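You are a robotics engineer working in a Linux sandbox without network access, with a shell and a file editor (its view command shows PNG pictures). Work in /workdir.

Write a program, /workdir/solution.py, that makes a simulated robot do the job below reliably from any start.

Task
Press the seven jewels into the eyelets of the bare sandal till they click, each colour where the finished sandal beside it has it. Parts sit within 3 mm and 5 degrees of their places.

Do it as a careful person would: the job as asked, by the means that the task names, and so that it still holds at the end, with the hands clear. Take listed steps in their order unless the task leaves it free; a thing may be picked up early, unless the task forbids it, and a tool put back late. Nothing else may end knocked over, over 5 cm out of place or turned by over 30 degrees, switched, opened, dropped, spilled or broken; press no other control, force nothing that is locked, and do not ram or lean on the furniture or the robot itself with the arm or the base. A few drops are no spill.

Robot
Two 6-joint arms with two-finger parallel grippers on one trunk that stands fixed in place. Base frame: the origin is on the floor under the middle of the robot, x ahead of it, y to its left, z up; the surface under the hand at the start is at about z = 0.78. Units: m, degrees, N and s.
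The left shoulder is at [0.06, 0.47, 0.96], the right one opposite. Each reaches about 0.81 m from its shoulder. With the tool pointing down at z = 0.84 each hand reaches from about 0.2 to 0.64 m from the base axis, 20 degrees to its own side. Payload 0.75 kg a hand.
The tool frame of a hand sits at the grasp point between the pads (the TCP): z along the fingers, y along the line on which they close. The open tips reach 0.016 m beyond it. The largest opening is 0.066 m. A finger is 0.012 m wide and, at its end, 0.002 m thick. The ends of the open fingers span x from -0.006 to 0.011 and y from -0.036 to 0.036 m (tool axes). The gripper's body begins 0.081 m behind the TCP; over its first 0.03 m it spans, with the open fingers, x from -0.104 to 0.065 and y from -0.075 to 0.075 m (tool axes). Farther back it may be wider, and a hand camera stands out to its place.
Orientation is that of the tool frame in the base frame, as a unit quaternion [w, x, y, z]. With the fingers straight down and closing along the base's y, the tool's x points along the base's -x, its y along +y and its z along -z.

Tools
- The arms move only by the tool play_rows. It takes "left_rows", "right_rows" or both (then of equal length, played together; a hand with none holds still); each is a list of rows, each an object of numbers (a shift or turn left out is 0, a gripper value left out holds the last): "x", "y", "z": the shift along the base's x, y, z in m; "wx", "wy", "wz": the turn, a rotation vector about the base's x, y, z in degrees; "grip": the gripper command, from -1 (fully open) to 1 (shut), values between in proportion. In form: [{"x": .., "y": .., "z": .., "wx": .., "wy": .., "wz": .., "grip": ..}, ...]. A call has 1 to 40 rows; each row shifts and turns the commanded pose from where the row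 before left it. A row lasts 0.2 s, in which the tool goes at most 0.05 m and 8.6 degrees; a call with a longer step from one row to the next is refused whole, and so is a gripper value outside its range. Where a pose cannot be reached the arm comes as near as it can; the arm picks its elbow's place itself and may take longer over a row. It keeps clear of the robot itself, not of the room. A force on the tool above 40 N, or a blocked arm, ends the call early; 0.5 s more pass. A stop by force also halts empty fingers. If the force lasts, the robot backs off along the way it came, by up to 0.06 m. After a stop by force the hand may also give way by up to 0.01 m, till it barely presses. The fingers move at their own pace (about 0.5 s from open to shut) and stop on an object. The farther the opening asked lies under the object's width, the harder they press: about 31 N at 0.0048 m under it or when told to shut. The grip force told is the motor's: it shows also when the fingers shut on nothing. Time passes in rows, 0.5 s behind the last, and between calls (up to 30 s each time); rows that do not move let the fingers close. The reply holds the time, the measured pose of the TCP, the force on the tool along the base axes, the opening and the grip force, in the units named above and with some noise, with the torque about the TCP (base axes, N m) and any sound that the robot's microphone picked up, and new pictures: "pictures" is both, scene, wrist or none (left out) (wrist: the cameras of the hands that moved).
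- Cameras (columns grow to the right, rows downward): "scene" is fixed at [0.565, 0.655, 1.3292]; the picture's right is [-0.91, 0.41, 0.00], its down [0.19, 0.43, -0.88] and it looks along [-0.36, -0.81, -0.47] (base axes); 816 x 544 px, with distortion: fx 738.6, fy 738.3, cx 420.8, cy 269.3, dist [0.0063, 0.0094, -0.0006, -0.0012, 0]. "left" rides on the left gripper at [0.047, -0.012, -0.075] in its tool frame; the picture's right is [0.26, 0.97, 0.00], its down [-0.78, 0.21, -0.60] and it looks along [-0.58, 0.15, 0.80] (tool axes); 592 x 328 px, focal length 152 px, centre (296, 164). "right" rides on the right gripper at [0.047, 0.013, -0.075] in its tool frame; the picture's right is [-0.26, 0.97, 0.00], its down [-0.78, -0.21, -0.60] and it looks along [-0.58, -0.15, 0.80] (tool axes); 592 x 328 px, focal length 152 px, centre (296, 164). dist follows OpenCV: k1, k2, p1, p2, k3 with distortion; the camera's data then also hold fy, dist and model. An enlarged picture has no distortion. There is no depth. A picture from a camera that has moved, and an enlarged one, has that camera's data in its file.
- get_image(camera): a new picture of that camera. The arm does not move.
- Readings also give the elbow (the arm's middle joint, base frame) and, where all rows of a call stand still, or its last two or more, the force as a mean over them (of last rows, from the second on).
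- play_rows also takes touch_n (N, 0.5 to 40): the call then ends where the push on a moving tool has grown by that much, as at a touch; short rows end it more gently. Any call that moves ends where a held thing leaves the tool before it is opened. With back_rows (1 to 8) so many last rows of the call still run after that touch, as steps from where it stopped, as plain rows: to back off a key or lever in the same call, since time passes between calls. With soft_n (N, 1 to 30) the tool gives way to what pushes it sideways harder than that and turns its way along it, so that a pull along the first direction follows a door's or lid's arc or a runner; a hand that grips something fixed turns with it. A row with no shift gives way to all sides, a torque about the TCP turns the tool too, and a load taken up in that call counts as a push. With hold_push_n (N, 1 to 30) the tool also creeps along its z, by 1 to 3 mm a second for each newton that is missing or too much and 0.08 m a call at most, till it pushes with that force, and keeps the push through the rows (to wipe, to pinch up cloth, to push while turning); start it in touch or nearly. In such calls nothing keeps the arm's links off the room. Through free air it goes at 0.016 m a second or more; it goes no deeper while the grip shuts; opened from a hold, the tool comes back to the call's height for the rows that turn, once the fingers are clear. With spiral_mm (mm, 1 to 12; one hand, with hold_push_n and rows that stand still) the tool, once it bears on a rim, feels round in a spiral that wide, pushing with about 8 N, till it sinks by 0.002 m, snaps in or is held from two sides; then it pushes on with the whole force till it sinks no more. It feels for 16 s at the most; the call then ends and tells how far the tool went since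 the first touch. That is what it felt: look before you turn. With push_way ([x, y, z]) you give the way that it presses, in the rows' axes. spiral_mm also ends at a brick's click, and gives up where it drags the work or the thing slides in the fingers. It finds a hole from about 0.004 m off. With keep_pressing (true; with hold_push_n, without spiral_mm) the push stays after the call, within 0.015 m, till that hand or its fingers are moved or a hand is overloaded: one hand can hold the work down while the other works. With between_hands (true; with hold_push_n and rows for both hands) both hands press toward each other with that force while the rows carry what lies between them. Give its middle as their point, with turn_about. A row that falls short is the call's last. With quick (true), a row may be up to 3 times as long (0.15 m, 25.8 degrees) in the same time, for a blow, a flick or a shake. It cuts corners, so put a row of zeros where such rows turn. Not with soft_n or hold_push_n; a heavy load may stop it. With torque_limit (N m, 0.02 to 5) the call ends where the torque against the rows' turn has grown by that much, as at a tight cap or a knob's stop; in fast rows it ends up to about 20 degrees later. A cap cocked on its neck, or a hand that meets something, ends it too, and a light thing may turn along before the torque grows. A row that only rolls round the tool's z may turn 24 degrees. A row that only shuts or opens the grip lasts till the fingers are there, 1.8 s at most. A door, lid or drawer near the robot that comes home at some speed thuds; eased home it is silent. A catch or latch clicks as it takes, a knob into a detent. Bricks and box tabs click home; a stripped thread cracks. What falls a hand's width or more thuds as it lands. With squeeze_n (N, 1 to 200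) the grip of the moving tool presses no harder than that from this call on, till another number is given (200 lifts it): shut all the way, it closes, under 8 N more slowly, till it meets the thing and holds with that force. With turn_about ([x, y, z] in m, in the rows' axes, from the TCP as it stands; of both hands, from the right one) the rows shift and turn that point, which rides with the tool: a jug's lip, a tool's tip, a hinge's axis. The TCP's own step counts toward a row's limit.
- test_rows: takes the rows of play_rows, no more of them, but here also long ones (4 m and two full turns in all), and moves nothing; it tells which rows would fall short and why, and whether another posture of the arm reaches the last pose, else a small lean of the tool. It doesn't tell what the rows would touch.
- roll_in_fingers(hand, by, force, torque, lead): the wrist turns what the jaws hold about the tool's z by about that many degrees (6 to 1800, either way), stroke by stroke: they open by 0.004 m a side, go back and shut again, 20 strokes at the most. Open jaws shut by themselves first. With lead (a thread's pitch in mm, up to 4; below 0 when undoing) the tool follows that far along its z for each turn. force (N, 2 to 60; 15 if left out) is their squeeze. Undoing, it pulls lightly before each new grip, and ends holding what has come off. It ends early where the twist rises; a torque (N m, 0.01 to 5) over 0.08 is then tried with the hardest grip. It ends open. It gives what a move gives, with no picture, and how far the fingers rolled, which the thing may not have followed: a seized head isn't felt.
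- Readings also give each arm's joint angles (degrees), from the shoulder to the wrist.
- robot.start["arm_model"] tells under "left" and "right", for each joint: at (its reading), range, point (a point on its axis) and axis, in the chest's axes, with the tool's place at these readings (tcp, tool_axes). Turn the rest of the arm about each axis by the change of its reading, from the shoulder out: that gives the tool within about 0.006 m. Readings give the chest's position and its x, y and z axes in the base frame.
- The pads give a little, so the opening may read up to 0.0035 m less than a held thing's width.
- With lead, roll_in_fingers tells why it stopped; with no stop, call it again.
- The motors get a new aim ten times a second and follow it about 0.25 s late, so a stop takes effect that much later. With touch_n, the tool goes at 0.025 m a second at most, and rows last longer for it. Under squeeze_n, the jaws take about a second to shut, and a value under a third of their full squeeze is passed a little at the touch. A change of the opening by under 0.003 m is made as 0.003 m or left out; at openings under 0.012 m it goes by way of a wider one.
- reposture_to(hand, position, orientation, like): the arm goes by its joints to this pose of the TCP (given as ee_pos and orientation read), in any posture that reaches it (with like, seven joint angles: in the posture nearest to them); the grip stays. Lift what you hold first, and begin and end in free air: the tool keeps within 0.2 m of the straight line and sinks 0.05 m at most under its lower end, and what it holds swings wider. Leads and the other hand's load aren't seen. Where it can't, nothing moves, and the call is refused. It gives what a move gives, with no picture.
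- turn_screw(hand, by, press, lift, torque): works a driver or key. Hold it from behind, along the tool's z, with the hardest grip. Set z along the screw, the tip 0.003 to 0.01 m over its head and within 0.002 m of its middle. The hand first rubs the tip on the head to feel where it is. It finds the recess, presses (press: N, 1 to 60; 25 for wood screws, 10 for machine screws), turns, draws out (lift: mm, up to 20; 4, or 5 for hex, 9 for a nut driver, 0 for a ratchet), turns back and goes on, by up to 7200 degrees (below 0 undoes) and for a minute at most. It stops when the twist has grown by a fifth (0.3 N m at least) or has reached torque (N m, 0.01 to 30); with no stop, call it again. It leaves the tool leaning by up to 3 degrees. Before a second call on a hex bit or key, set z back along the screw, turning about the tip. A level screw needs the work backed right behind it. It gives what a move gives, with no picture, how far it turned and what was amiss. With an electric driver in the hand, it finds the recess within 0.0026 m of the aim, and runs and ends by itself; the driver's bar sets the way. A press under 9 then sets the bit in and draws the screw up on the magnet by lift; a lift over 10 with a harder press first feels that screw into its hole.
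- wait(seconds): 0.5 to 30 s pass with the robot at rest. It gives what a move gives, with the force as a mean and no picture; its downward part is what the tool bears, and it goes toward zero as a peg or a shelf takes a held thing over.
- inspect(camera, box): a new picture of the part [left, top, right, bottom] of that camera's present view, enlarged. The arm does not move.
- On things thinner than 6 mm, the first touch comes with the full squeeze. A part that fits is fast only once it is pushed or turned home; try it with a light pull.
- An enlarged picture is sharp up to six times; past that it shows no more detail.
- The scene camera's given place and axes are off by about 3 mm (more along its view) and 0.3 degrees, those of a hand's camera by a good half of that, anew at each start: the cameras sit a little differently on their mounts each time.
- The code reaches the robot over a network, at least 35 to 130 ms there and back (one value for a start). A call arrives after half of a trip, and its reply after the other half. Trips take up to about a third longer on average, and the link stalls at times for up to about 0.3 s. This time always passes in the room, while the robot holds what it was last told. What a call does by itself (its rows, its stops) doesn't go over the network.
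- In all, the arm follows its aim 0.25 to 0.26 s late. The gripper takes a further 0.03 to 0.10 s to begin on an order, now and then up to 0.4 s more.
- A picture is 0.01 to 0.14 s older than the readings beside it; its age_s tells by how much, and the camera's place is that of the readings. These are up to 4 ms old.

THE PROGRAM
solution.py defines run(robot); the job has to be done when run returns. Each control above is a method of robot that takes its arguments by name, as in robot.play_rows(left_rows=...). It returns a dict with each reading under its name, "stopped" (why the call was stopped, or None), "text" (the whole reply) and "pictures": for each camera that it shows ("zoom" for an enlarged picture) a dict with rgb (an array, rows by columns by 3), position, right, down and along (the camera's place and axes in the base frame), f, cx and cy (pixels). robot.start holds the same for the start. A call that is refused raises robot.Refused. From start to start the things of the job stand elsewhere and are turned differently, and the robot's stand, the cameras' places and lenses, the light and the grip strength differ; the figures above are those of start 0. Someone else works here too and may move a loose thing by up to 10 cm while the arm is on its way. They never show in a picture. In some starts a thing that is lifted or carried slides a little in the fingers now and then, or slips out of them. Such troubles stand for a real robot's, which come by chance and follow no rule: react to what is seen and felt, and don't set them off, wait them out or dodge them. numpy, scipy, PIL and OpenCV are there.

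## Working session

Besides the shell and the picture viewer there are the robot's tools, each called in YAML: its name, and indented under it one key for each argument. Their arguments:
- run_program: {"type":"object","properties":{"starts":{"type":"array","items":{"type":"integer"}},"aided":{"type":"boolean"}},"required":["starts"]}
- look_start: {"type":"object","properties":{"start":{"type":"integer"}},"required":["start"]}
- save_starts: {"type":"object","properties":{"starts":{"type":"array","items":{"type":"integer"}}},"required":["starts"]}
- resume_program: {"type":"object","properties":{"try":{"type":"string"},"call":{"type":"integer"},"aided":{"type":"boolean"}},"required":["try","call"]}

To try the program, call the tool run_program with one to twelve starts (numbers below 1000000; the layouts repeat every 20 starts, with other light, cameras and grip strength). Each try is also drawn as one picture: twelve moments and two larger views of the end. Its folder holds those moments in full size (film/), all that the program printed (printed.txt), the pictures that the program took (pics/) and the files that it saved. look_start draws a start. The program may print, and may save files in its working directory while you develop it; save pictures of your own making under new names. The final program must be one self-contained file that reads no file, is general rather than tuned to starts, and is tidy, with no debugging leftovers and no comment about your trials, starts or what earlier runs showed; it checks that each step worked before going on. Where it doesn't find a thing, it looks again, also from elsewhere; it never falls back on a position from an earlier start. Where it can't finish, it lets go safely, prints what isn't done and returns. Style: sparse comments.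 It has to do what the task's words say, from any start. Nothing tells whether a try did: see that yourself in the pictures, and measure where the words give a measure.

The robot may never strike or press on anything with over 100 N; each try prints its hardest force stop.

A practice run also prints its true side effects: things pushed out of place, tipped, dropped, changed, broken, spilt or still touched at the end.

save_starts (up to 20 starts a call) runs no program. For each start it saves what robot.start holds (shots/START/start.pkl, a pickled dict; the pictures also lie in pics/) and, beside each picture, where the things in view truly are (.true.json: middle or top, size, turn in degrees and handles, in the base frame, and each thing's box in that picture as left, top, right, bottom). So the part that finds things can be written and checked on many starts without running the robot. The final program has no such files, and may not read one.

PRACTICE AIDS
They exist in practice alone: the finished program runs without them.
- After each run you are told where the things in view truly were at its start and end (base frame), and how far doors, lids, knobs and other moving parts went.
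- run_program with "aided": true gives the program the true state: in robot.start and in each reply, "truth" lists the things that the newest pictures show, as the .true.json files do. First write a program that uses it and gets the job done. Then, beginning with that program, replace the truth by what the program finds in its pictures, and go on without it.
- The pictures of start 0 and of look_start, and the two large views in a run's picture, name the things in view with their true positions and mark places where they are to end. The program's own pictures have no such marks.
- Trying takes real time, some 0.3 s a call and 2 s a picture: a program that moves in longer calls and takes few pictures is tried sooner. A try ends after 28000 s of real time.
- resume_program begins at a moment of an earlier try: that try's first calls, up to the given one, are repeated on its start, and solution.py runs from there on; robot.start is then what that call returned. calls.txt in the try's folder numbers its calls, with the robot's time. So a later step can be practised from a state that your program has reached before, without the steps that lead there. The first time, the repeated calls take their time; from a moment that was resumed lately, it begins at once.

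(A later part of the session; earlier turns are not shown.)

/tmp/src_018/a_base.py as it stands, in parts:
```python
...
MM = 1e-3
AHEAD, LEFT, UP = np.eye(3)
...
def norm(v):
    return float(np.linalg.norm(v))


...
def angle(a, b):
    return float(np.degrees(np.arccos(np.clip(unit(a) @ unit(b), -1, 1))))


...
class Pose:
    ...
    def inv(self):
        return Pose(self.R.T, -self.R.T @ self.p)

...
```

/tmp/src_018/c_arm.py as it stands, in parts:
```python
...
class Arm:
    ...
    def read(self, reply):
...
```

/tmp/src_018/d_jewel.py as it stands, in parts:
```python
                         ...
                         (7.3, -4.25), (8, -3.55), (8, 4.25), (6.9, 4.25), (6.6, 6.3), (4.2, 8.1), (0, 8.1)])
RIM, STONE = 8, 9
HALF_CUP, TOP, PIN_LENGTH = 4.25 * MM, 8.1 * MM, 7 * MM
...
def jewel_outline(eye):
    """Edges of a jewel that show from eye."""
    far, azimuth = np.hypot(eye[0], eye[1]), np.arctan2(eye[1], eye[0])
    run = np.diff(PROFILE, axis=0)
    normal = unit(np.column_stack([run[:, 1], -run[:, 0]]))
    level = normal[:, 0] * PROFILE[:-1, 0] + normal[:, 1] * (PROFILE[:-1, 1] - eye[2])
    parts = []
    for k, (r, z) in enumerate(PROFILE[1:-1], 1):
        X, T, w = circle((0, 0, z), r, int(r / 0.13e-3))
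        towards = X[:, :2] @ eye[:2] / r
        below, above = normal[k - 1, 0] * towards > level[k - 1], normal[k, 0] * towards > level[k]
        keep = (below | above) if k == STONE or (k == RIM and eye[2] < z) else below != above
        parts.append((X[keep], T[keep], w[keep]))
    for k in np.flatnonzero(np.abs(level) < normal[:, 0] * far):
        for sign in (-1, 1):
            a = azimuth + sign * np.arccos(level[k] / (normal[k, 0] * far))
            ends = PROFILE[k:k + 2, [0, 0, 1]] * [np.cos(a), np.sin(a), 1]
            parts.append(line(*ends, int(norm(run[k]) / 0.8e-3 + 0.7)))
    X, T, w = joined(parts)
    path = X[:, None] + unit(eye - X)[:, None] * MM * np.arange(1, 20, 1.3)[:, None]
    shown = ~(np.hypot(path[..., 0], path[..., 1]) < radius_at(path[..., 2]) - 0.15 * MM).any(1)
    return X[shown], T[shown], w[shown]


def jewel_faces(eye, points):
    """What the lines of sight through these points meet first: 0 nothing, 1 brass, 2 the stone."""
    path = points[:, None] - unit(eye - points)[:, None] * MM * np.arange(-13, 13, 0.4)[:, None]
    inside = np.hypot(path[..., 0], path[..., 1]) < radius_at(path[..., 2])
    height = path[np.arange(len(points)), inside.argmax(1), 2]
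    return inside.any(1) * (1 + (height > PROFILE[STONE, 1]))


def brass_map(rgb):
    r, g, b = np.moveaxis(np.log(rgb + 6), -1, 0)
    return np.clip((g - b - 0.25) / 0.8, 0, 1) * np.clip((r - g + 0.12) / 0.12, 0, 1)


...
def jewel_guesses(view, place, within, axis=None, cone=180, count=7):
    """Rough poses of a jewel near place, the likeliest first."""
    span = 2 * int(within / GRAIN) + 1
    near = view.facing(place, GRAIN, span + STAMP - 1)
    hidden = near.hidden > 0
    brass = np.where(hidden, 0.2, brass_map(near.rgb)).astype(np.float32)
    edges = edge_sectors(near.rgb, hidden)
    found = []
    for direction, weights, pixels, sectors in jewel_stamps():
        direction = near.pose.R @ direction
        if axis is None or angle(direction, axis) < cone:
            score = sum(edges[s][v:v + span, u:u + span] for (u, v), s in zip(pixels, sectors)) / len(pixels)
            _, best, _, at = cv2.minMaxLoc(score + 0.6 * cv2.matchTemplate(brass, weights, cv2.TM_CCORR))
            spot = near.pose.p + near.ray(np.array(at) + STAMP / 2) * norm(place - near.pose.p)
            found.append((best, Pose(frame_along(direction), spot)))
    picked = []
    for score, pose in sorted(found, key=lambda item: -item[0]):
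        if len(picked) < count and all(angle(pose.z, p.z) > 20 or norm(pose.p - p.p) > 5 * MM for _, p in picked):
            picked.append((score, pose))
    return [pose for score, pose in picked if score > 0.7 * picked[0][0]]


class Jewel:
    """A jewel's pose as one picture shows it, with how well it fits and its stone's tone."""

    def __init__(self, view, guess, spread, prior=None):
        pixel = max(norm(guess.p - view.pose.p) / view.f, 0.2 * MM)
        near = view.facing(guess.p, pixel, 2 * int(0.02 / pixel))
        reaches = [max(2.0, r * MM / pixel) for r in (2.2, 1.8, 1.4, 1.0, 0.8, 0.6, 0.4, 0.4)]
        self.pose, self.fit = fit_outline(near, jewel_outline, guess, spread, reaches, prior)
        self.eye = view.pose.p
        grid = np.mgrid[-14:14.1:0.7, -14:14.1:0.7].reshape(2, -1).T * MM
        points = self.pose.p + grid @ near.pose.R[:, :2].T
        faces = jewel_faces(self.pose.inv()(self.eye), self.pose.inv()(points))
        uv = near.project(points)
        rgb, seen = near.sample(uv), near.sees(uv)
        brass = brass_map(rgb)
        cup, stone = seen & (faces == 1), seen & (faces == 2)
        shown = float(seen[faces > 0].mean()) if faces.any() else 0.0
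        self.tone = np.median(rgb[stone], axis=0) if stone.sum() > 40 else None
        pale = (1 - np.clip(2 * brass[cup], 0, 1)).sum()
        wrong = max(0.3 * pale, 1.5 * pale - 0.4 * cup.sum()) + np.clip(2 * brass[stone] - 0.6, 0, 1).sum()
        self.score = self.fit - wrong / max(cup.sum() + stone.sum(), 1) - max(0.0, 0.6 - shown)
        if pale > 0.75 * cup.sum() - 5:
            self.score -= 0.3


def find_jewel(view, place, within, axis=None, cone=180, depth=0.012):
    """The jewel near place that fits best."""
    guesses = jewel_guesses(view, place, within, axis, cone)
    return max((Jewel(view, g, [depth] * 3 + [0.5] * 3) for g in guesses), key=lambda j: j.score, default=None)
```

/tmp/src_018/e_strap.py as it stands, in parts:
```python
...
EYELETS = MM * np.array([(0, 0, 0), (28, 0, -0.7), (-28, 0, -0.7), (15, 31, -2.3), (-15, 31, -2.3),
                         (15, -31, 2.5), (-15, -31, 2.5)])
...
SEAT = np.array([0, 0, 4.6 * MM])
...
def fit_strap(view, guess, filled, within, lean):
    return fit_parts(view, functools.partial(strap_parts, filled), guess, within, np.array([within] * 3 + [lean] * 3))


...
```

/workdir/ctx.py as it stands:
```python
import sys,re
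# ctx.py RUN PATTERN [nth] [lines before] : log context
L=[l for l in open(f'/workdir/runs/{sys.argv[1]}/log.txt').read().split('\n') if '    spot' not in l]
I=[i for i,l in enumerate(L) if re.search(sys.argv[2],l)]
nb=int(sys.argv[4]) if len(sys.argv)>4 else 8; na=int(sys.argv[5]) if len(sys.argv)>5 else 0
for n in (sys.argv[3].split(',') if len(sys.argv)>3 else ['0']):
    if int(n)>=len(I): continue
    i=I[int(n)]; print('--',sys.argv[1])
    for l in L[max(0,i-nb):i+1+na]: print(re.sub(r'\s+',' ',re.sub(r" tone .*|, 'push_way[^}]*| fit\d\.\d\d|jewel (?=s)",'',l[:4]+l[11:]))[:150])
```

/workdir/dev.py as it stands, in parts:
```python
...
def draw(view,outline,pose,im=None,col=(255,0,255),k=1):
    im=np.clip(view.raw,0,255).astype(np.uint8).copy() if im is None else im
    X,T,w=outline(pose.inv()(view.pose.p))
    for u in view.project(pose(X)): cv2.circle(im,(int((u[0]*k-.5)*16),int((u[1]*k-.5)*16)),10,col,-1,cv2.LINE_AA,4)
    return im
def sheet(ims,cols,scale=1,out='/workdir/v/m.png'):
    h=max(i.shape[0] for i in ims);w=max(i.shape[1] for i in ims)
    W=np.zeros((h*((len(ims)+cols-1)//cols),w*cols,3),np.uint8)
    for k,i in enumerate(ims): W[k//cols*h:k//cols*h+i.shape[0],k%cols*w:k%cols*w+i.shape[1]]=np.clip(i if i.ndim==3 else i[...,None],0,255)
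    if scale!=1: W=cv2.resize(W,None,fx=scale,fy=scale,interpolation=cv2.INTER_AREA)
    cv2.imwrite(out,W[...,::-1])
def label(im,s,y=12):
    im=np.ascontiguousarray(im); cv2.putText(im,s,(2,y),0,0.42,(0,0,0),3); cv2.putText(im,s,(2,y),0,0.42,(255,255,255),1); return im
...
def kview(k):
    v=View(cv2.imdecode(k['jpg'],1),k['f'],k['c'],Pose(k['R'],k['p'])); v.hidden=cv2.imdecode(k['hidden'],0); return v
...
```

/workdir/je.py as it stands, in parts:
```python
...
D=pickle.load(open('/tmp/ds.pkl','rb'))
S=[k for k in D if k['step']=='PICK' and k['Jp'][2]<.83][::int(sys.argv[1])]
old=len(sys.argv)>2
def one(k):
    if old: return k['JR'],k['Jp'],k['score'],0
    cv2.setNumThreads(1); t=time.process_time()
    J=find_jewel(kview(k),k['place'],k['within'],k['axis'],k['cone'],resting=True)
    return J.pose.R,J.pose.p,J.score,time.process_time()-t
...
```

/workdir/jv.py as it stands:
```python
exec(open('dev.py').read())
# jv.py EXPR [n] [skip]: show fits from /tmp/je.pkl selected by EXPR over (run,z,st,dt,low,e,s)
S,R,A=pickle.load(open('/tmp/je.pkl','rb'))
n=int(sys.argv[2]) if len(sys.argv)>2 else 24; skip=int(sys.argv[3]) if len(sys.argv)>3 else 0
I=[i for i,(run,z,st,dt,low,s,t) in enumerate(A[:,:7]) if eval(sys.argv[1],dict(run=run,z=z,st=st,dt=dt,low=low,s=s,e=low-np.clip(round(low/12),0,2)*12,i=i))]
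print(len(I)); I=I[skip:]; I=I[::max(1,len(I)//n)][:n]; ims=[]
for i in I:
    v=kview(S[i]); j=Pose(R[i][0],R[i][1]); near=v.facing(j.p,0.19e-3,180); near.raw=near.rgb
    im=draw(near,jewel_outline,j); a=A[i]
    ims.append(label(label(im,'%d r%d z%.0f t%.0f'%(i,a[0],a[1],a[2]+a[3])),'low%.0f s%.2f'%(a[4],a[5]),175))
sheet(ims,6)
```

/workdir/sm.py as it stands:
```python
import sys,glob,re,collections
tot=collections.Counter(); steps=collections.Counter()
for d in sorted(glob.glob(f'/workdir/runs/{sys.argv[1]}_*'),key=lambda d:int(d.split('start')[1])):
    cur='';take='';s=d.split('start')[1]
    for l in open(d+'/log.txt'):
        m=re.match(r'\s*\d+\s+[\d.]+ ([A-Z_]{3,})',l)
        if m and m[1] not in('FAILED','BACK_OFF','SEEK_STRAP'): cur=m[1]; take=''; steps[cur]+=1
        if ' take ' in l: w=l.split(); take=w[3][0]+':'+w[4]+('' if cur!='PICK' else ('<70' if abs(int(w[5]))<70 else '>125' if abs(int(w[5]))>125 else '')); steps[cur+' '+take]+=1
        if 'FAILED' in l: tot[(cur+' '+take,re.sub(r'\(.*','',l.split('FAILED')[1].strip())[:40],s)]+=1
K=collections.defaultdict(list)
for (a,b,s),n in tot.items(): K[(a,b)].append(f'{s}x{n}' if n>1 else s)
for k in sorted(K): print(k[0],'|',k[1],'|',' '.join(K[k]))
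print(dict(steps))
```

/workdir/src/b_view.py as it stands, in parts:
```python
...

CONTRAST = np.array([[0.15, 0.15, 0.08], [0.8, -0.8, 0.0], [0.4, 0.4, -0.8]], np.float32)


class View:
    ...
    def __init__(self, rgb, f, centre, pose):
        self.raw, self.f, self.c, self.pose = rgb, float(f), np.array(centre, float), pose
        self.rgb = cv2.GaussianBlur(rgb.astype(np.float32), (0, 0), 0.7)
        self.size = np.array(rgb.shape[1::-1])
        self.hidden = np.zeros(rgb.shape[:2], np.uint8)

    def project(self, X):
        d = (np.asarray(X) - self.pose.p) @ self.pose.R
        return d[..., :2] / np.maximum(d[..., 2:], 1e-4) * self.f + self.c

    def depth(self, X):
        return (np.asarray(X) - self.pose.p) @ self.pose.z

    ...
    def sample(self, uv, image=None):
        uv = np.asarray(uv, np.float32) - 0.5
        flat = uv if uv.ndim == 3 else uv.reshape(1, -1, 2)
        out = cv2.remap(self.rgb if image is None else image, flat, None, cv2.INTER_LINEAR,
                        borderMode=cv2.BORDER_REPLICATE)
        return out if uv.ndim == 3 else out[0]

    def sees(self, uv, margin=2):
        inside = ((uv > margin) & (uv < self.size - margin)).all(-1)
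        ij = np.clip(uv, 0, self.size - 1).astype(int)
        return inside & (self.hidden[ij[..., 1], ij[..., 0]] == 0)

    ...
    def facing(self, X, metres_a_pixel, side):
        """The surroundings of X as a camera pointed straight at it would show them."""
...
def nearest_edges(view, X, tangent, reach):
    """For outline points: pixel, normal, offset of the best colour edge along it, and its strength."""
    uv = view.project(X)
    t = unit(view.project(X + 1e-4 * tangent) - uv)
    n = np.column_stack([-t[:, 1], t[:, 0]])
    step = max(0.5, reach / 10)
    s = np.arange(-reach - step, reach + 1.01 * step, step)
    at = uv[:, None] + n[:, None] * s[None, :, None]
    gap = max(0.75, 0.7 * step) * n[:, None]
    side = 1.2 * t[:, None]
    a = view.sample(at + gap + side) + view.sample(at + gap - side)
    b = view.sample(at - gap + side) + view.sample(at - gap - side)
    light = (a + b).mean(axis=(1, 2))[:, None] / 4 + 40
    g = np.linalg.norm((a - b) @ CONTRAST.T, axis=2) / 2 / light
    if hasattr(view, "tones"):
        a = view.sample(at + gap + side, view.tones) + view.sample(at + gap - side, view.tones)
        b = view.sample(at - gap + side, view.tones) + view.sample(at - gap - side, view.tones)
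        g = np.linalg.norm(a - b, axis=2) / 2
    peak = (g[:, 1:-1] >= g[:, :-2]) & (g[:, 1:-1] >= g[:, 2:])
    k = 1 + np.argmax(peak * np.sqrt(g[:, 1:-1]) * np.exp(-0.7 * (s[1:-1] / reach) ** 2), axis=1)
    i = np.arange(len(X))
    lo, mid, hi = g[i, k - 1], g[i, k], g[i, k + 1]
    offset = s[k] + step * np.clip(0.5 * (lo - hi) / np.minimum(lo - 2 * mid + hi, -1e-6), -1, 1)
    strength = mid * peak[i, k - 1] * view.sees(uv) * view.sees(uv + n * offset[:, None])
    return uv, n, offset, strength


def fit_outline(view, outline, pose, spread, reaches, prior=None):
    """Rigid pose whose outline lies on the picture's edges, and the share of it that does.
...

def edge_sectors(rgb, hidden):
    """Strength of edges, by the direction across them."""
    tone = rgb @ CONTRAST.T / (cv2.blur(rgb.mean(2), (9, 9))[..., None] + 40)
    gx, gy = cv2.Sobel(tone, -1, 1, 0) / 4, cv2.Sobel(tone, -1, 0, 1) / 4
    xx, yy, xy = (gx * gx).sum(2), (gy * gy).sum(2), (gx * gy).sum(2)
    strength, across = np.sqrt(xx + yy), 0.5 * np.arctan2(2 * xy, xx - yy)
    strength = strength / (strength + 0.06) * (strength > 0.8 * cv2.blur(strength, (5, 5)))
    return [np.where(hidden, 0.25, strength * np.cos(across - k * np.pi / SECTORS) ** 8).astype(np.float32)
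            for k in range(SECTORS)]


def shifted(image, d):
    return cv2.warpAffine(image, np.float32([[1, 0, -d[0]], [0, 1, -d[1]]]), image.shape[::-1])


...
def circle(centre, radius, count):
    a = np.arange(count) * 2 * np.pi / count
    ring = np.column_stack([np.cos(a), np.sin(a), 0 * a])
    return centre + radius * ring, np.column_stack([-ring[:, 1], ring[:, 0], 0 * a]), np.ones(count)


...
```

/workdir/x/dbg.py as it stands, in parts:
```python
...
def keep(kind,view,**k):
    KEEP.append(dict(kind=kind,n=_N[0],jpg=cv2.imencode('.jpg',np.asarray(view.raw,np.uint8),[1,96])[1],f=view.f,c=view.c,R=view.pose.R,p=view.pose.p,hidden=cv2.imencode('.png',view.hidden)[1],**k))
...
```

```bash
cd /workdir && cat > t.py <<'EOF'
exec(open('dev.py').read())
for d in sorted(glob.glob('/workdir/runs/018_*')):
    K=[k for k in pickle.load(open(d+'/keep.pkl','rb')) if k['kind']=='strap' and k['score']>.6 and sum(k['filled'])>=3]
    out=[]
    for k in K[1::max(1,len(K)//6)]:
        view=kview(k); st=Pose(k['SR'],k['Sp']); rs=[]
        for e,f in zip(EYELETS,k['filled']):
            if not f: continue
            guess=st*Pose(p=e+SEAT)
            if not view.sees(view.project(guess(circle(0,.009,12)[0]))).all(): continue
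            pixel = max(norm(guess.p - view.pose.p) / view.f, 0.2 * MM)
            near = view.facing(guess.p, pixel, 2 * int(0.02 / pixel))
            near.tones=(np.log(near.rgb+15)@np.array([[.08,.08,.04],[.6,-.6,0],[.24,.36,-.6]]).T).astype(np.float32)
            j,s=fit_outline(near, jewel_outline, guess, [.02]*3+[.03]*3, [4,3,3,2,2])
            rs.append(view.depth(j.p)/view.depth(guess.p))
        if rs: out.append('%d:%.3f'%(view.depth(st.p)*1e3,np.median(rs)))
    print(d[-7:],*out)
EOF
python3 t.py
```

```text
_start0 160:0.976 121:0.974 112:0.977 113:0.980 109:0.978 113:0.977 113:0.984 103:0.984
_start1 146:0.992 91:1.005 129:1.011 120:1.017 109:0.988
start10 160:1.007 105:1.003 108:0.999 96:0.997 158:1.007 103:0.994
start11 156:0.993 108:0.985 110:0.985 105:1.002 84:0.988 91:1.036 83:1.043
start13 170:0.994 125:1.005 110:0.973 102:0.997 106:0.980 137:0.997 95:0.987
start17
start18 142:1.029 95:1.009 175:1.048 129:1.025 176:1.014 107:0.993 96:0.995 144:1.011
_start2 156:0.998 111:0.980 113:0.978 122:0.983 110:0.985 151:0.996
_start4 185:1.007 112:0.974 106:0.990 98:1.004 112:0.992 114:0.993
_start6 156:0.984 112:0.987 94:0.995 85:1.000 92:0.997 132:1.012 92:1.014
_start7 163:1.003 115:1.001 155:1.002 101:0.989 98:1.001 89:1.005
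_start8
```

```bash
cd /workdir && cat > t.py <<'EOF'
exec(open('dev.py').read())
D=pickle.load(open('/tmp/ds.pkl','rb'))
S=[k for k in D if k['score']<.5]
import collections; print(collections.Counter((k['step'],k['run']) for k in S))
seen=collections.Counter(); ims=[]
for k in S:
    key=(k['step'],k['run']); seen[key]+=1
    if seen[key] not in (1,7): continue
    v=kview(k); j=Pose(k['JR'],k['Jp']); near=v.facing(k['place'],0.3e-3,135); near.raw=near.rgb
    ims.append(label(label(draw(near,jewel_outline,j),'%s r%s z%.0f'%(k['step'][:4],k['run'],k['local'][2])),'s%.2f'%k['score'],130))
    L=np.log(near.rgb+6); ims.append(np.dstack([(L[...,0]-L[...,1])*200+128,(L[...,1]-L[...,2])*140+90,(L.mean(2)-2)*50]))
print(len(ims)); sheet(ims[:64],8)
EOF
python3 t.py
```

```text
Counter({('HAND_OVER', '11'): 39, ('HAND_OVER', '8'): 36, ('HAND_OVER', '17'): 34, ('PICK', '6'): 26, ('FETCH', '6'): 23, ('HAND_OVER', '1'): 22, ('PICK', '1'): 17, ('HAND_OVER', '13'): 16, ('FETCH', '4'): 16, ('PICK', '11'): 13, ('FETCH', '13'): 12, ('HAND_OVER', '6'): 12, ('PICK', '10'): 11, ('PICK', '13'): 10, ('PICK', '4'): 9, ('FETCH', '1'): 7, ('PICK', '0'): 5, ('FETCH', '0'): 5, ('FETCH', '10'): 5, ('FETCH', '11'): 4, ('FETCH', '2'): 3, ('PICK', '7'): 2, ('FETCH', '18'): 1, ('PICK', '2'): 1, ('HAND_OVER', '4'): 1, ('FETCH', '8'): 1})
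84
```

View /workdir/v/m.png

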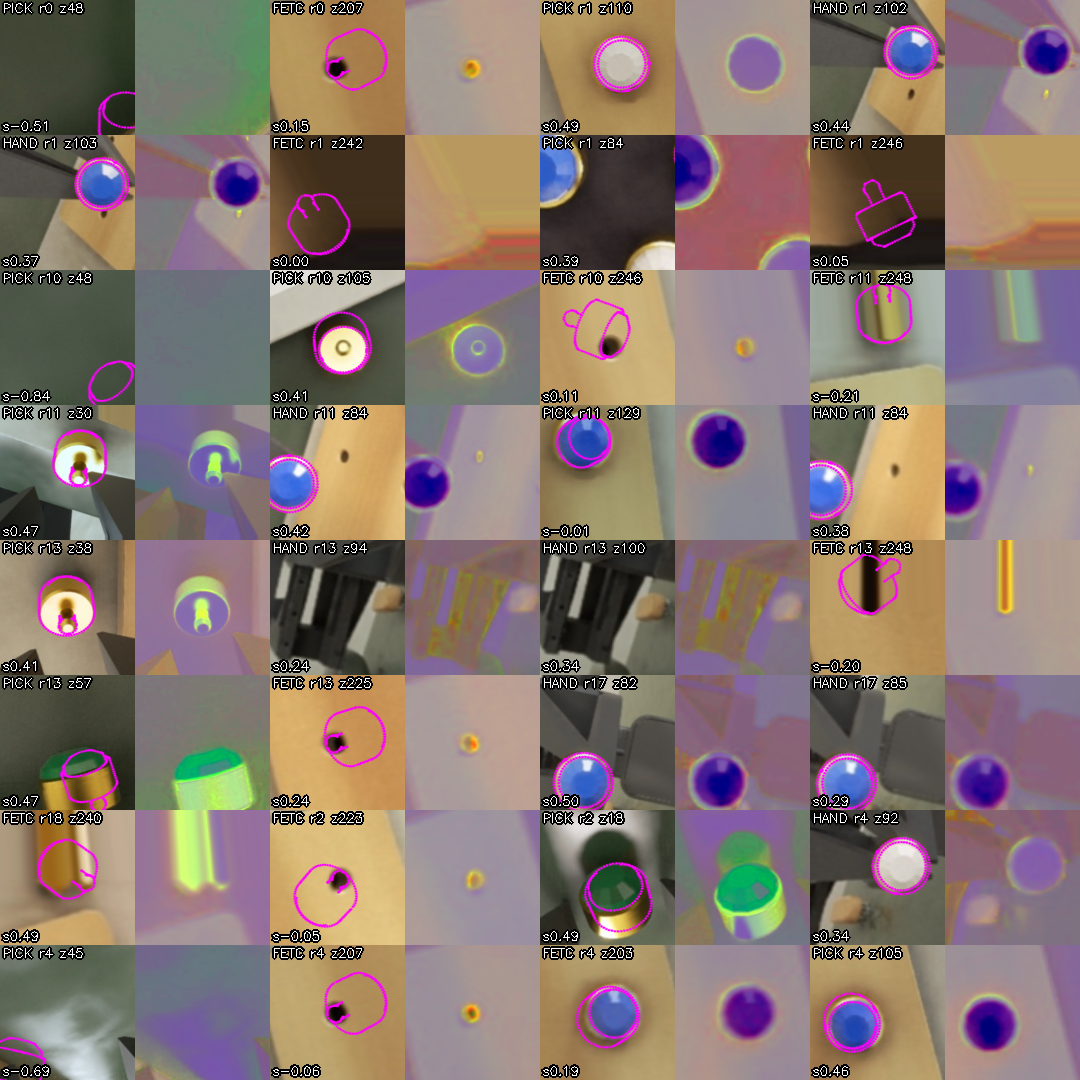

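```bash
cd /workdir && cp /tmp/src_018/b_view.py src/b_view.py && python3 - <<'EOF'
s=open('src/b_view.py').read()
s=s.replace('''CONTRAST = np.array([[0.15, 0.15, 0.08], [0.8, -0.8, 0.0], [0.4, 0.4, -0.8]], np.float32)
''','''CONTRAST = np.array([[0.09, 0.09, 0.05], [0.65, -0.65, 0.0], [0.26, 0.39, -0.65]], np.float32)


def tones_of(rgb):
    """Brightness and two colour ratios. Brass that mirrors its ground keeps its outline in the ratios."""
    return np.log(rgb + 22) @ CONTRAST.T
''')
s=s.replace('''    def project(self, X):''','''    @functools.cached_property
    def tones(self):
        return tones_of(self.rgb)

    def project(self, X):''')
s=s.replace('''    a = view.sample(at + gap + side) + view.sample(at + gap - side)
    b = view.sample(at - gap + side) + view.sample(at - gap - side)
    light = (a + b).mean(axis=(1, 2))[:, None] / 4 + 40
    g = np.linalg.norm((a - b) @ CONTRAST.T, axis=2) / 2 / light
''','''    a, b = (view.sample(at + d + side, view.tones) + view.sample(at + d - side, view.tones) for d in (gap, -gap))
    g = np.linalg.norm(a - b, axis=2) / 2
''')
s=s.replace('''    tone = rgb @ CONTRAST.T / (cv2.blur(rgb.mean(2), (9, 9))[..., None] + 40)
''','''    tone = tones_of(rgb)
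''')
open('src/b_view.py','w').write(s)
EOF
cat > se.py <<'EOF'
exec(open('dev.py').read())
import multiprocessing as mp,os
if os.environ.get('C'): c=eval(os.environ['C']); CONTRAST=np.array([[c[0],c[0],c[0]*.55],[c[1],-c[1],0],[c[1]*.4,c[1]*.6,-c[1]]],np.float32)
if os.environ.get('OLD'): exec(open('/tmp/src_018/b_view.py').read())
K=[k for d in sorted(glob.glob('/workdir/runs/018_*')) for k in pickle.load(open(d+'/keep.pkl','rb')) if k['kind']=='strap'][::4]
def one(k):
    cv2.setNumThreads(1)
    p,s=fit_strap(kview(k),Pose(k['gR'],k['gp']),k['filled'],k['within'],k['lean'])
    return s,k['score'],*(p.p-k['Sp'])*1e3,angle(p.z,k['SR'][:,2]),sum(k['filled'])
with mp.Pool(2) as p: A=np.array(p.map(one,K))
pickle.dump((K,A),open('/tmp/se.pkl','wb'))
print(len(A),'new',np.percentile(A[:,0],[1,5,25,50]),'old',np.percentile(A[:,1],[1,5,25,50]),'d',np.percentile(A[:,2:5],[5,50,95],axis=0).T.ravel(),np.percentile(A[:,5],[50,95]),'big',(abs(A[:,2:5]).max(1)>2.5).sum())
EOF
OLD=1 python3 se.py; python3 se.py; C="(.13,.65)" python3 se.py
```

```text
129 new [0.2  0.36 0.77 0.82] old [0.21 0.36 0.79 0.84] d [-0.05 -0.    0.06 -0.03  0.01  0.05 -0.23 -0.04  0.05] [0.08 0.3 ] big 2
129 new [0.18 0.34 0.61 0.69] old [0.21 0.36 0.79 0.84] d [-1.02 -0.03  0.53 -0.58 -0.08  0.49 -0.85  0.81  2.09] [0.86 2.34] big 5
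129 new [0.2  0.35 0.64 0.71] old [0.21 0.36 0.79 0.84] d [-0.59 -0.05  0.32 -0.49 -0.04  0.36 -0.44  0.51  1.67] [0.66 1.64] big 5
```

```bash
cd /workdir && cp /tmp/src_018/b_view.py src/b_view.py && python3 - <<'EOF'
s=open('src/b_view.py').read()
s=s.replace('''CONTRAST = np.array([[0.15, 0.15, 0.08], [0.8, -0.8, 0.0], [0.4, 0.4, -0.8]], np.float32)
''','''def plain_tones(rgb, light):
    return rgb @ np.float32([[0.15, 0.15, 0.08], [0.8, -0.8, 0.0], [0.4, 0.4, -0.8]]).T / (light[..., None] + 40)


def ratio_tones(rgb, light):
    """Brass that mirrors a dark ground keeps its outline only in the ratios of the colours."""
    return np.log(rgb + 15) @ np.float32([[0.08, 0.08, 0.04], [0.6, -0.6, 0.0], [0.24, 0.36, -0.6]]).T
''')
s=s.replace('''        self.hidden = np.zeros(rgb.shape[:2], np.uint8)
''','''        self.hidden = np.zeros(rgb.shape[:2], np.uint8)
        self.tones = plain_tones
''')
s=s.replace('''    a = view.sample(at + gap + side) + view.sample(at + gap - side)
    b = view.sample(at - gap + side) + view.sample(at - gap - side)
    light = (a + b).mean(axis=(1, 2))[:, None] / 4 + 40
    g = np.linalg.norm((a - b) @ CONTRAST.T, axis=2) / 2 / light
''','''    a, b = ((view.sample(at + d + side) + view.sample(at + d - side)) / 2 for d in (gap, -gap))
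    light = (a + b).mean(axis=(1, 2))[:, None] / 2
    g = np.linalg.norm(view.tones(a, light) - view.tones(b, light), axis=2)
''')
s=s.replace('def edge_sectors(rgb, hidden):','def edge_sectors(rgb, hidden, tones=plain_tones):')
s=s.replace('''    tone = rgb @ CONTRAST.T / (cv2.blur(rgb.mean(2), (9, 9))[..., None] + 40)
''','''    tone = tones(rgb, cv2.blur(rgb.mean(2), (9, 9)))
''')
open('src/b_view.py','w').write(s)

s=open('src/d_jewel.py').read()
s=s.replace("edges = edge_sectors(near.rgb, hidden)","edges = edge_sectors(near.rgb, hidden, ratio_tones)")
a=s.index('class Jewel:')
s=s[:a]+'''class Jewel:
    """A jewel's pose as one picture shows it, with how well it fits and its stone's tone."""

    def __init__(self, view, guess, spread, reaches=(2.2, 1.8, 1.4, 1.0, 0.8, 0.6, 0.4, 0.4)):
        pixel = max(norm(guess.p - view.pose.p) / view.f, 0.2 * MM)
        near = view.facing(guess.p, pixel, 2 * int(0.02 / pixel))
        near.tones = ratio_tones
        self.pose, self.fit = fit_outline(near, jewel_outline, guess, spread, [max(2.0, r * MM / pixel) for r in reaches])
        self.eye = view.pose.p
        grid = np.mgrid[-14:14.1:0.7, -14:14.1:0.7].reshape(2, -1).T * MM
        points = self.pose.p + grid @ near.pose.R[:, :2].T
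        faces = jewel_faces(self.pose.inv()(self.eye), self.pose.inv()(points))
        uv = near.project(points)
        rgb, seen = near.sample(uv), near.sees(uv)
        brass = brass_map(rgb)
        glare = np.clip((rgb[:, :2].min(1) - 215) / 25, 0, 1)
        cup, stone = seen & (faces == 1), seen & (faces == 2)
        shown = float(seen[faces > 0].mean()) if faces.any() else 0.0
        area = max(cup.sum() + stone.sum(), 1)
        self.tone = np.median(rgb[stone], axis=0) if stone.sum() > 40 else None
        pale = (1 - np.clip(np.maximum(2 * brass, 0.8 * glare)[cup], 0, 1)).sum()
        wrong = max(0.3 * pale, 1.5 * pale - 0.4 * cup.sum() - 0.15 * stone.sum())
        wrong += np.clip(2 * brass[stone] - 0.6, 0, 1).sum()
        self.score = self.fit - wrong / area - max(0.0, 0.6 - shown)
        self.parts = (pale / area, cup.sum() / area, np.clip(2 * brass[stone] - 0.6, 0, 1).sum() / area, shown)


def find_jewel(view, place, within, axis=None, cone=180):
    """The jewel near place that fits best. Its distance is the least certain, so others are tried too."""
    spread = [0.015] * 3 + [0.5] * 3
    jewels = [Jewel(view, guess, spread) for guess in jewel_guesses(view, place, within, axis, cone)]
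    best = max(jewels, key=lambda jewel: jewel.score, default=None)
    while best and 0.25 < best.score < 0.9:
        sight = best.pose.p - view.pose.p
        starts = [best.pose.shifted(share * sight) for share in (-0.14, -0.07, 0.07, 0.14)]
        other = max((Jewel(view, start, spread, (1.2, 1.0, 0.8, 0.6, 0.4, 0.4)) for start in starts), key=lambda jewel: jewel.score)
        if other.score < best.score + 0.03:
            return other if other.score > best.score else best
        best = other
    return best
'''
open('src/d_jewel.py','w').write(s)
s=open('je.py').read().replace(",resting=True","")
open('je.py','w').write(s)
EOF
python3 se.py; time python3 je.py 3; python3 jv.py "(st==90 and abs(e+z/40)>4) or s<.6 or (st!=90 and abs(dt)>9)" 36
```

```text
129 new [0.2  0.36 0.77 0.82] old [0.21 0.36 0.79 0.84] d [-0.05 -0.    0.06 -0.03  0.01  0.05 -0.23 -0.04  0.05] [0.09 0.29] big 2
far  lying n 86  dz p10/50/90 -10.9  -6.8   1.7  |dz|>3.5: 78%  |dtilt| p50/90  2.7  5.8  score p10/50 0.78 0.84 <.52: 1
far  up    n 17  dz p10/50/90  -2.2   5.7  11.1  |dz|>3.5: 76%  |dtilt| p50/90 12.5 21.6  score p10/50 0.42 0.62 <.52: 5
far  down  n 18  dz p10/50/90  -7.2   0.2   3.8  |dz|>3.5: 28%  |dtilt| p50/90  8.6 11.7  score p10/50 0.80 0.86 <.52: 0
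mid  lying n 73  dz p10/50/90  -6.8  -3.2  -0.6  |dz|>3.5: 49%  |dtilt| p50/90  1.7  4.0  score p10/50 0.76 0.82 <.52: 1
mid  up    n  7  dz p10/50/90  -3.2  -1.9   3.7  |dz|>3.5: 43%  |dtilt| p50/90  3.7  9.0  score p10/50 0.74 0.82 <.52: 0
mid  down  n 21  dz p10/50/90  -7.1  -0.5   4.5  |dz|>3.5: 48%  |dtilt| p50/90  6.8 16.8  score p10/50 0.60 0.80 <.52: 2
near lying n222  dz p10/50/90  -3.7  -1.3   0.7  |dz|>3.5: 12%  |dtilt| p50/90  1.5  2.9  score p10/50 0.80 0.85 <.52: 0
near up    n  9  dz p10/50/90  -1.6   0.0   2.6  |dz|>3.5:  0%  |dtilt| p50/90  3.2  8.8  score p10/50 0.64 0.75 <.52: 0
near down  n 43  dz p10/50/90  -6.0  -1.5   2.6  |dz|>3.5: 35%  |dtilt| p50/90  3.8 12.2  score p10/50 0.69 0.82 <.52: 3
t 0.23126218345742583
132
real	1m0.415s
user	1m48.822s
sys	0m8.913s
```

View /workdir/v/m.png

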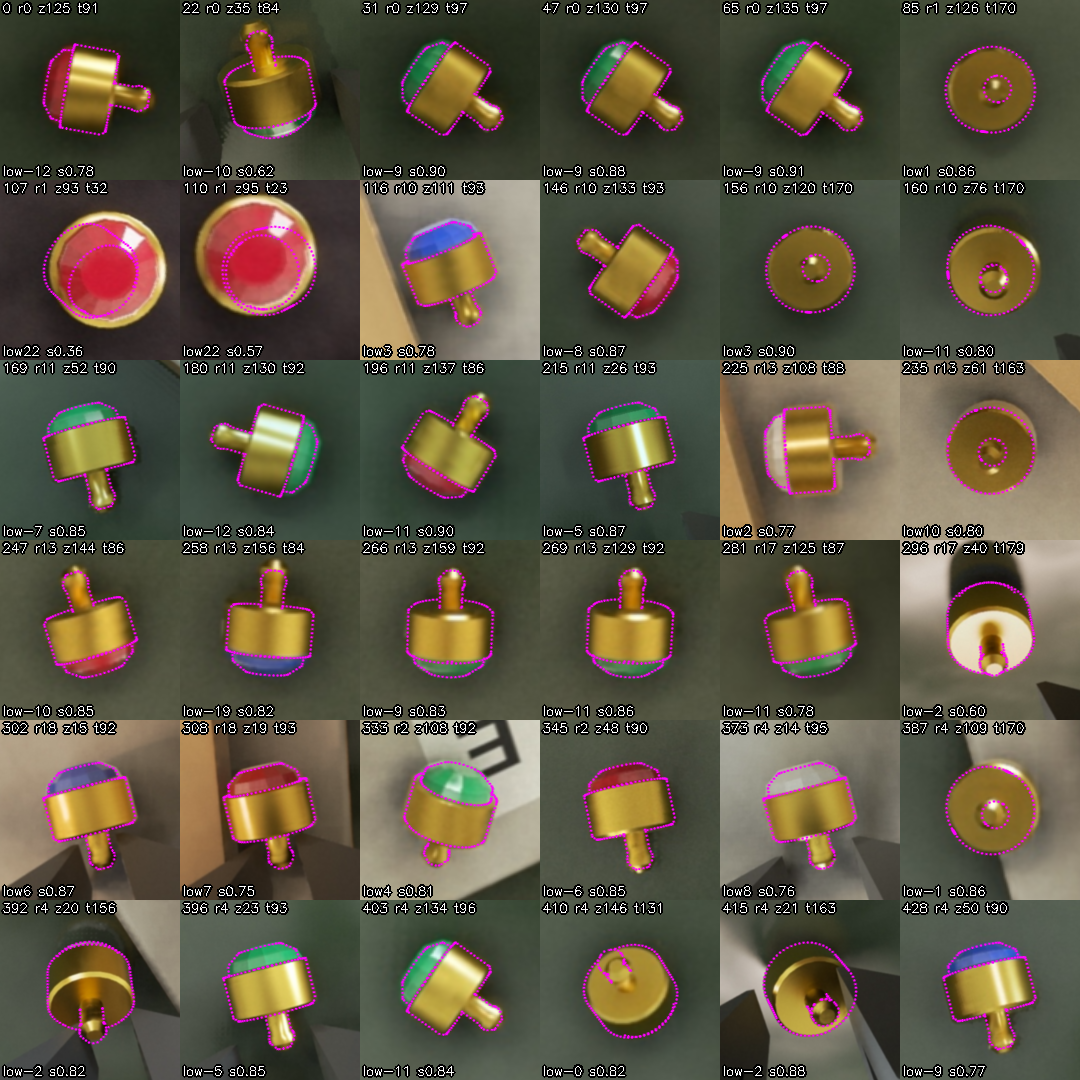

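```bash
cd /workdir && python3 - <<'EOF'
s=open('src/d_jewel.py').read()
s=s.replace('''        keep = (below | above) if k == STONE or (k == RIM and eye[2] < z) else below != above
''','''        crease = k == STONE or (k == RIM and eye[2] < z) or (k == BASE and eye[2] < -0.5 * far)
        keep = (below | above) if crease else below != above
''').replace("RIM, STONE = 8, 9","BASE, RIM, STONE = 7, 8, 9")
open('src/d_jewel.py','w').write(s)
s=open('je.py').read().replace("S=[k for k in D if k['step']=='PICK' and k['Jp'][2]<.83][::int(sys.argv[1])]","import os\nS=[k for k in D if k['step']=='PICK' and k['Jp'][2]<.83 and eval(os.environ.get('F','1'),dict(k=k,t=angle(k['JR'][:,2],UP)))][::int(sys.argv[1])]")
open('je.py','w').write(s)
EOF
python3 sm.py 018; F="t>110 or t<65" python3 je.py 2; python3 jv.py "s<.65 or abs(dt)>9 or abs(e+z/40)>5" 36
```

```text
HAND_OVER  | the jewel is not where it was | 1x13 4 6x6 8x18 11x20 13x10 17x18
HAND_OVER l:cup | the jewel lies otherwise than it seemed | 0 1x3
PICK  | the jewel is not where it was | 0 1x8 4x3 6x6 10x2 11x5 13
PICK  | the jewel is out of reach | 6x2
PICK l:cup | the jewel is not where it was | 6
PICK l:cup | the left arm was stopped  | 6x2
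PICK l:cup>125 | something is in the fingers' way | 6
PICK l:cup>125 | the jewel lies otherwise than it seemed | 6
PICK r:cup | something is in the fingers' way | 0 6x3 11 13x2
PICK r:cup | the jewel is not where it was | 0 2 7 10 13x2
PICK r:cup | the right arm was stopped  | 0x3 13
PICK r:cup<70 | something is in the fingers' way | 4
PICK r:cup<70 | the jewel is not where it was | 6
PICK r:cup<70 | the jewel lies otherwise than it seemed | 1 6 13x2
PICK r:cup>125 | something is in the fingers' way | 11x2
PICK r:cup>125 | the jewel is not where it was | 4
PICK r:pin | something is in the fingers' way | 0x17 2x10 4x7 6x3 7x5 8x2 10x5 11x8 13x9 17x3 18x5
PICK r:pin | the fingers did not close on the jewel | 0 2 6 8 10
PICK r:pin | the jewel is not where it was | 0 10 13
PICK r:pin | the jewel lies otherwise than it seemed | 4 13
PICK r:pin | the right arm was stopped  | 4 10x4 13x5
PICK r:pin>125 | something is in the fingers' way | 4
PICK r:pin>125 | the fingers do not get round the jewel | 4 10
PICK r:pin>125 | the jewel is not where it was | 10 11
PICK r:pin>125 | the jewel lies otherwise than it seemed | 1x2 4 6 10x3 13x2
PICK r:pin>125 | the right arm was stopped  | 1 4x3
SET_JEWEL  | the pin missed the eyelet | 6x3 11x2
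SET_JEWEL  | the sandal is not where it was | 6
{'STUDY_SANDALS': 12, 'FETCH': 325, 'PICK': 325, 'PICK r:pin': 150, 'HAND_OVER': 157, 'HAND_OVER l:cup': 71, 'SET_JEWEL': 73, 'PICK r:cup': 85, 'LAY': 87, 'PICK r:cup<70': 20, 'FINISH': 12, 'PICK r:pin>125': 32, 'PICK r:cup>125': 5, 'REVIEW': 8, 'PRESS_WITH_TIPS': 2, 'PICK l:cup': 3, 'PICK l:cup>125': 2}
far  up    n 29  dz p10/50/90  -0.9   5.7  11.0  |dz|>3.5: 79%  |dtilt| p50/90 12.9 18.8  score p10/50 0.40 0.69 <.52: 7
far  down  n 22  dz p10/50/90 -10.6  -1.1   2.7  |dz|>3.5: 41%  |dtilt| p50/90  6.2 13.4  score p10/50 0.79 0.86 <.52: 0
mid  lying n  3  dz p10/50/90  -9.4  -3.8  -2.0  |dz|>3.5: 67%  |dtilt| p50/90  3.0 15.4  score p10/50 -0.05 0.80 <.52: 1
mid  up    n  9  dz p10/50/90  -4.8  -1.3   3.3  |dz|>3.5: 33%  |dtilt| p50/90 11.5 16.7  score p10/50 0.45 0.65 <.52: 2
mid  down  n 29  dz p10/50/90  -9.0  -2.2   2.0  |dz|>3.5: 41%  |dtilt| p50/90  5.0 13.6  score p10/50 0.53 0.79 <.52: 3
near lying n  1  dz p10/50/90  -0.6  -0.6  -0.6  |dz|>3.5:  0%  |dtilt| p50/90  0.6  0.6  score p10/50 0.88 0.88 <.52: 0
near up    n 16  dz p10/50/90  -2.0   0.1   3.1  |dz|>3.5: 12%  |dtilt| p50/90  3.6  8.6  score p10/50 0.65 0.75 <.52: 0
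near down  n 65  dz p10/50/90  -5.7  -0.5   3.6  |dz|>3.5: 35%  |dtilt| p50/90  4.0 10.5  score p10/50 0.73 0.83 <.52: 1
t 0.2542743497195767
98
```

View /workdir/v/m.png

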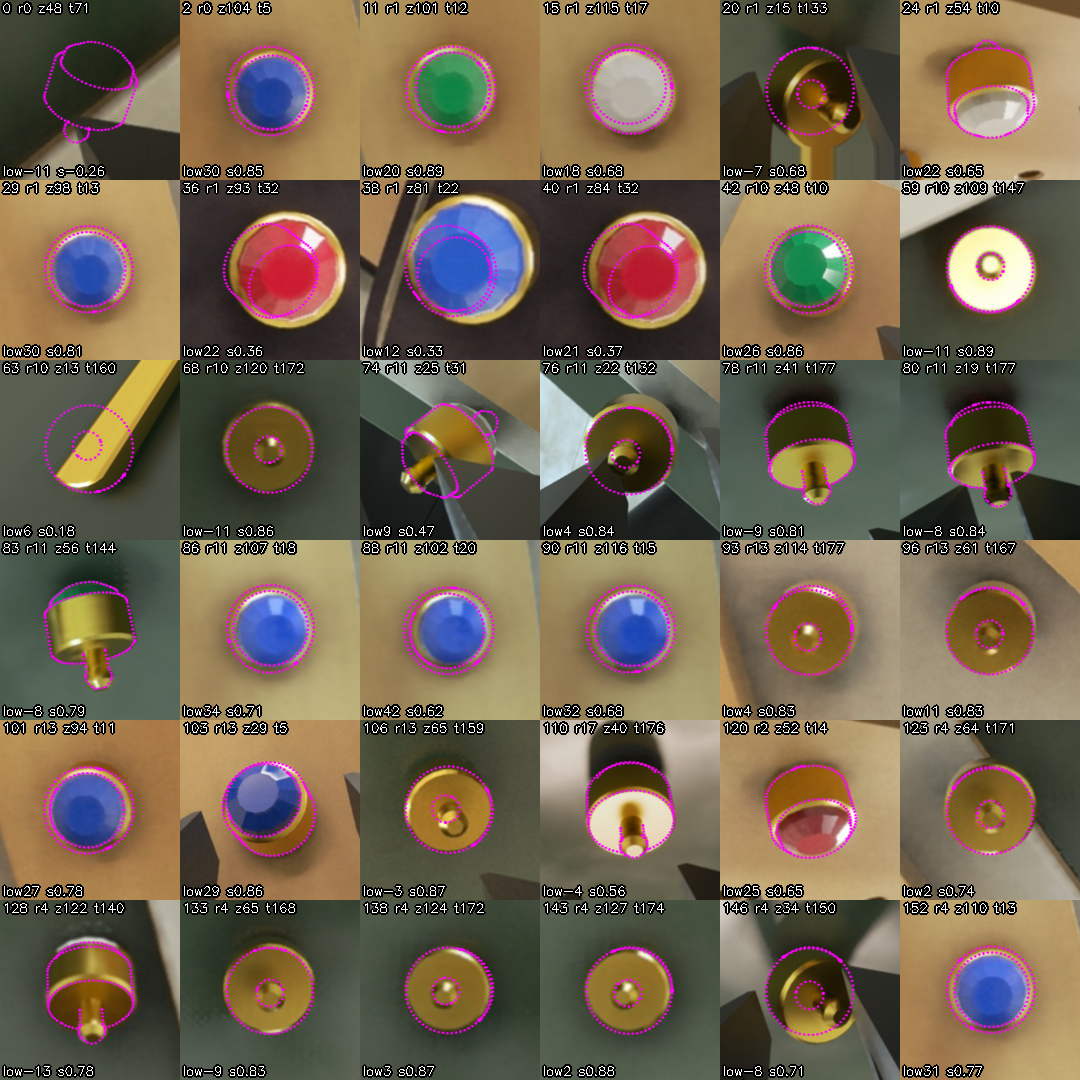

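```bash
cd /workdir && python3 - <<'EOF'
import glob,re,numpy as np
for d in sorted(glob.glob('runs/018_*'),key=lambda d:int(d.split('start')[1])):
    L=open(d+'/log.txt').read()
    f=[float(m.split()[2]) for m in re.findall(r'offset h25 .*? F \[(.*?)\]',L)]
    g=[float(m.split()[2]) for m in re.findall(r"right grip 1 \{'squeeze_n': 6\}.*? F \[(.*?)\]",L)]
    print(d[-7:],np.round(np.sort(f)).astype(int),np.round(np.sort(g)).astype(int))
EOF
python3 ctx.py 018_start7 "fingers' way" 0,1,2 7 0;python3 ctx.py 018_start18 "fingers' way" 0,1 7 0
```

```text
_start0 [3 4 4 4] [-2 -2 -2 -2 -2 -1 -1 -1  0  1  1  1  2  2  2  3  3  3  3  3  3  3  4  4
  4  5  7]
_start1 [3 3 3 4 4 4 4] [-1 -1 -1  3  4  5  5  6  6  6  6  6  8]
_start2 [3 4 4 4 4] [-2 -1 -1  2  2  2  3  3  3  3  4  5  6  7 29]
_start4 [0 4 4 4 4 4 5] [-1 -1  0  0  2  2  3  3  4  5  6  6  6  9 10]
_start6 [3 3 4 4 4 4 4 5 5 6] [-1  2  2  4  5  8 14]
_start7 [4 4 4 4 5 5 5] [-1 -1 -1 -1  2  2  2  2  4  4  5  6]
_start8 [4] [-1 -1 17]
start10 [3 4 4 4 4 4 5] [-2 -1 -1 -1  0  2  2  3  3  3  4  4  4  4  5  5  5 17]
start11 [2 4 4 4 4 5 5 5] [-2 -1 -1 -1 -1 -1  0  0  1  2  3  3  3  4  4  5]
start13 [4 4 4 4 4 4 5] [-2 -1 -1 -1  0  0  1  2  3  4  4  4  6  6  9 11]
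start17 [2 3 4] [-1 -1  0  3  3 10]
start18 [2 4 4 4 4 5 5] [-1 -1  0  2  2  2  3  7  8  8  8]
-- 018_start7
 365 take right pin 102 open 15 tilt 12 want [17.7 0. 12.3] q [41. 38. 88. 1. 66. 2.]
 368 n143 s0.67 at [ 367.7 -192.2 782.9] tilt 84 local [22.7 4.5 47.9] [1. 0.01 0.09]
 370 n144 s0.71 at [ 368.5 -192.3 781.2] tilt 88 local [19.4 -1. 31. ] [ 0.96 -0.02 0.27]
 372 n145 s0.70 at [ 368.9 -190.9 782.6] tilt 85 local [17.9 1.5 19.6] [0.99 0.03 0.15]
 372 misfit 3.30
 374 n146 s0.66 at [ 368.5 -191.2 782.4] tilt 87 local [18.3 0.8 21.2] [ 0.97 -0.06 0.24]
 374 misfit 3.90
 374 FAILED something is in the fingers' way
-- 018_start7
 425 n165 board s0.48 [401.1 142.5 777.6] [-2.93 -0.31 -1.78]
 425 plan cost 11 tight 0 walls [(27, 8)]
 426 take right pin 102 open 15 tilt 13 want [17.7 0. 12.4] q [43. 45. 75. 1. 73. 5.]
 429 n166 s0.76 at [ 378.9 -156.4 782.7] tilt 88 local [23. 5. 47.4] [ 0.98 -0. 0.2 ]
 431 n167 s0.71 at [ 379.6 -155.5 784.2] tilt 89 local [17.4 -0.4 28.8] [ 0.97 -0. 0.23]
 433 n168 s0.68 at [ 379.6 -154.3 785. ] tilt 90 local [17.4 1.3 16.4] [0.98 0. 0.21]
 433 misfit 1.94
 433 FAILED something is in the fingers' way
-- 018_start7
 442 n172 board s0.48 [400.2 143.1 778.1] [-2.83 -0.06 -1.63]
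 442 plan cost 61 tight 0 walls [(27, 8)]
 443 take right pin 102 open 15 tilt 13 want [17.7 0. 12.4] q [43. 45. 75. 1. 74. 5.]
 446 n173 s0.78 at [ 378.8 -156.6 782.8] tilt 88 local [22.2 4.6 48. ] [ 0.98 -0.01 0.2 ]
 448 n174 s0.72 at [ 379.5 -155.4 784.6] tilt 89 local [18.5 0.6 28.7] [0.97 0.01 0.22]
 450 n175 s0.68 at [ 379.6 -154.4 785.4] tilt 90 local [16.7 1.2 16. ] [0.98 0.01 0.21]
 450 misfit 1.81
 450 FAILED something is in the fingers' way
-- 018_start18
 21 n8 board s0.86 [430.7 141.5 787.4] [-1.14 1.55 1.98]
 21 plan cost 10 tight 2 walls [(12, 3)]
 22 take right pin 102 open 15 tilt 10 want [17.7 0. 12.3] q [ 51. 39. 82. -8. 51. -138.]
 25 n9 s0.77 at [428.7 -74.8 795.3] tilt 90 local [28.9 -2.6 51.4] [0.98 0.01 0.18]
 27 n10 s0.72 at [429. -74. 792.7] tilt 88 local [19.9 -0.4 30.9] [ 0.99 -0.02 0.17]
 29 n11 s0.73 at [429.6 -71.2 797.3] tilt 89 local [17.9 -1.7 13.9] [0.97 0.02 0.23]
 29 misfit 1.02
 29 FAILED something is in the fingers' way
-- 018_start18
 38 n15 board s0.85 [428.1 143. 781. ] [-2.33 1.73 1.95]
 38 plan cost 10 tight 0 walls []
 39 take right pin 102 open 15 tilt 12 want [17.7 0. 12.3] q [ 45. 28. 108. 17. 40. 104.]
 42 n16 s0.73 at [ 323. -119.8 782.8] tilt 89 local [30.4 1. 49.5] [0.98 0. 0.2 ]
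 44 n17 s0.65 at [ 324.1 -119.9 781.8] tilt 90 local [20.3 0.6 28.6] [ 0.97 -0.01 0.23]
 46 n18 s0.66 at [ 324.8 -120. 782.3] tilt 90 local [19.8 0.8 17.7] [0.98 0.01 0.2 ]
 46 misfit 2.23
 46 FAILED something is in the fingers' way
```

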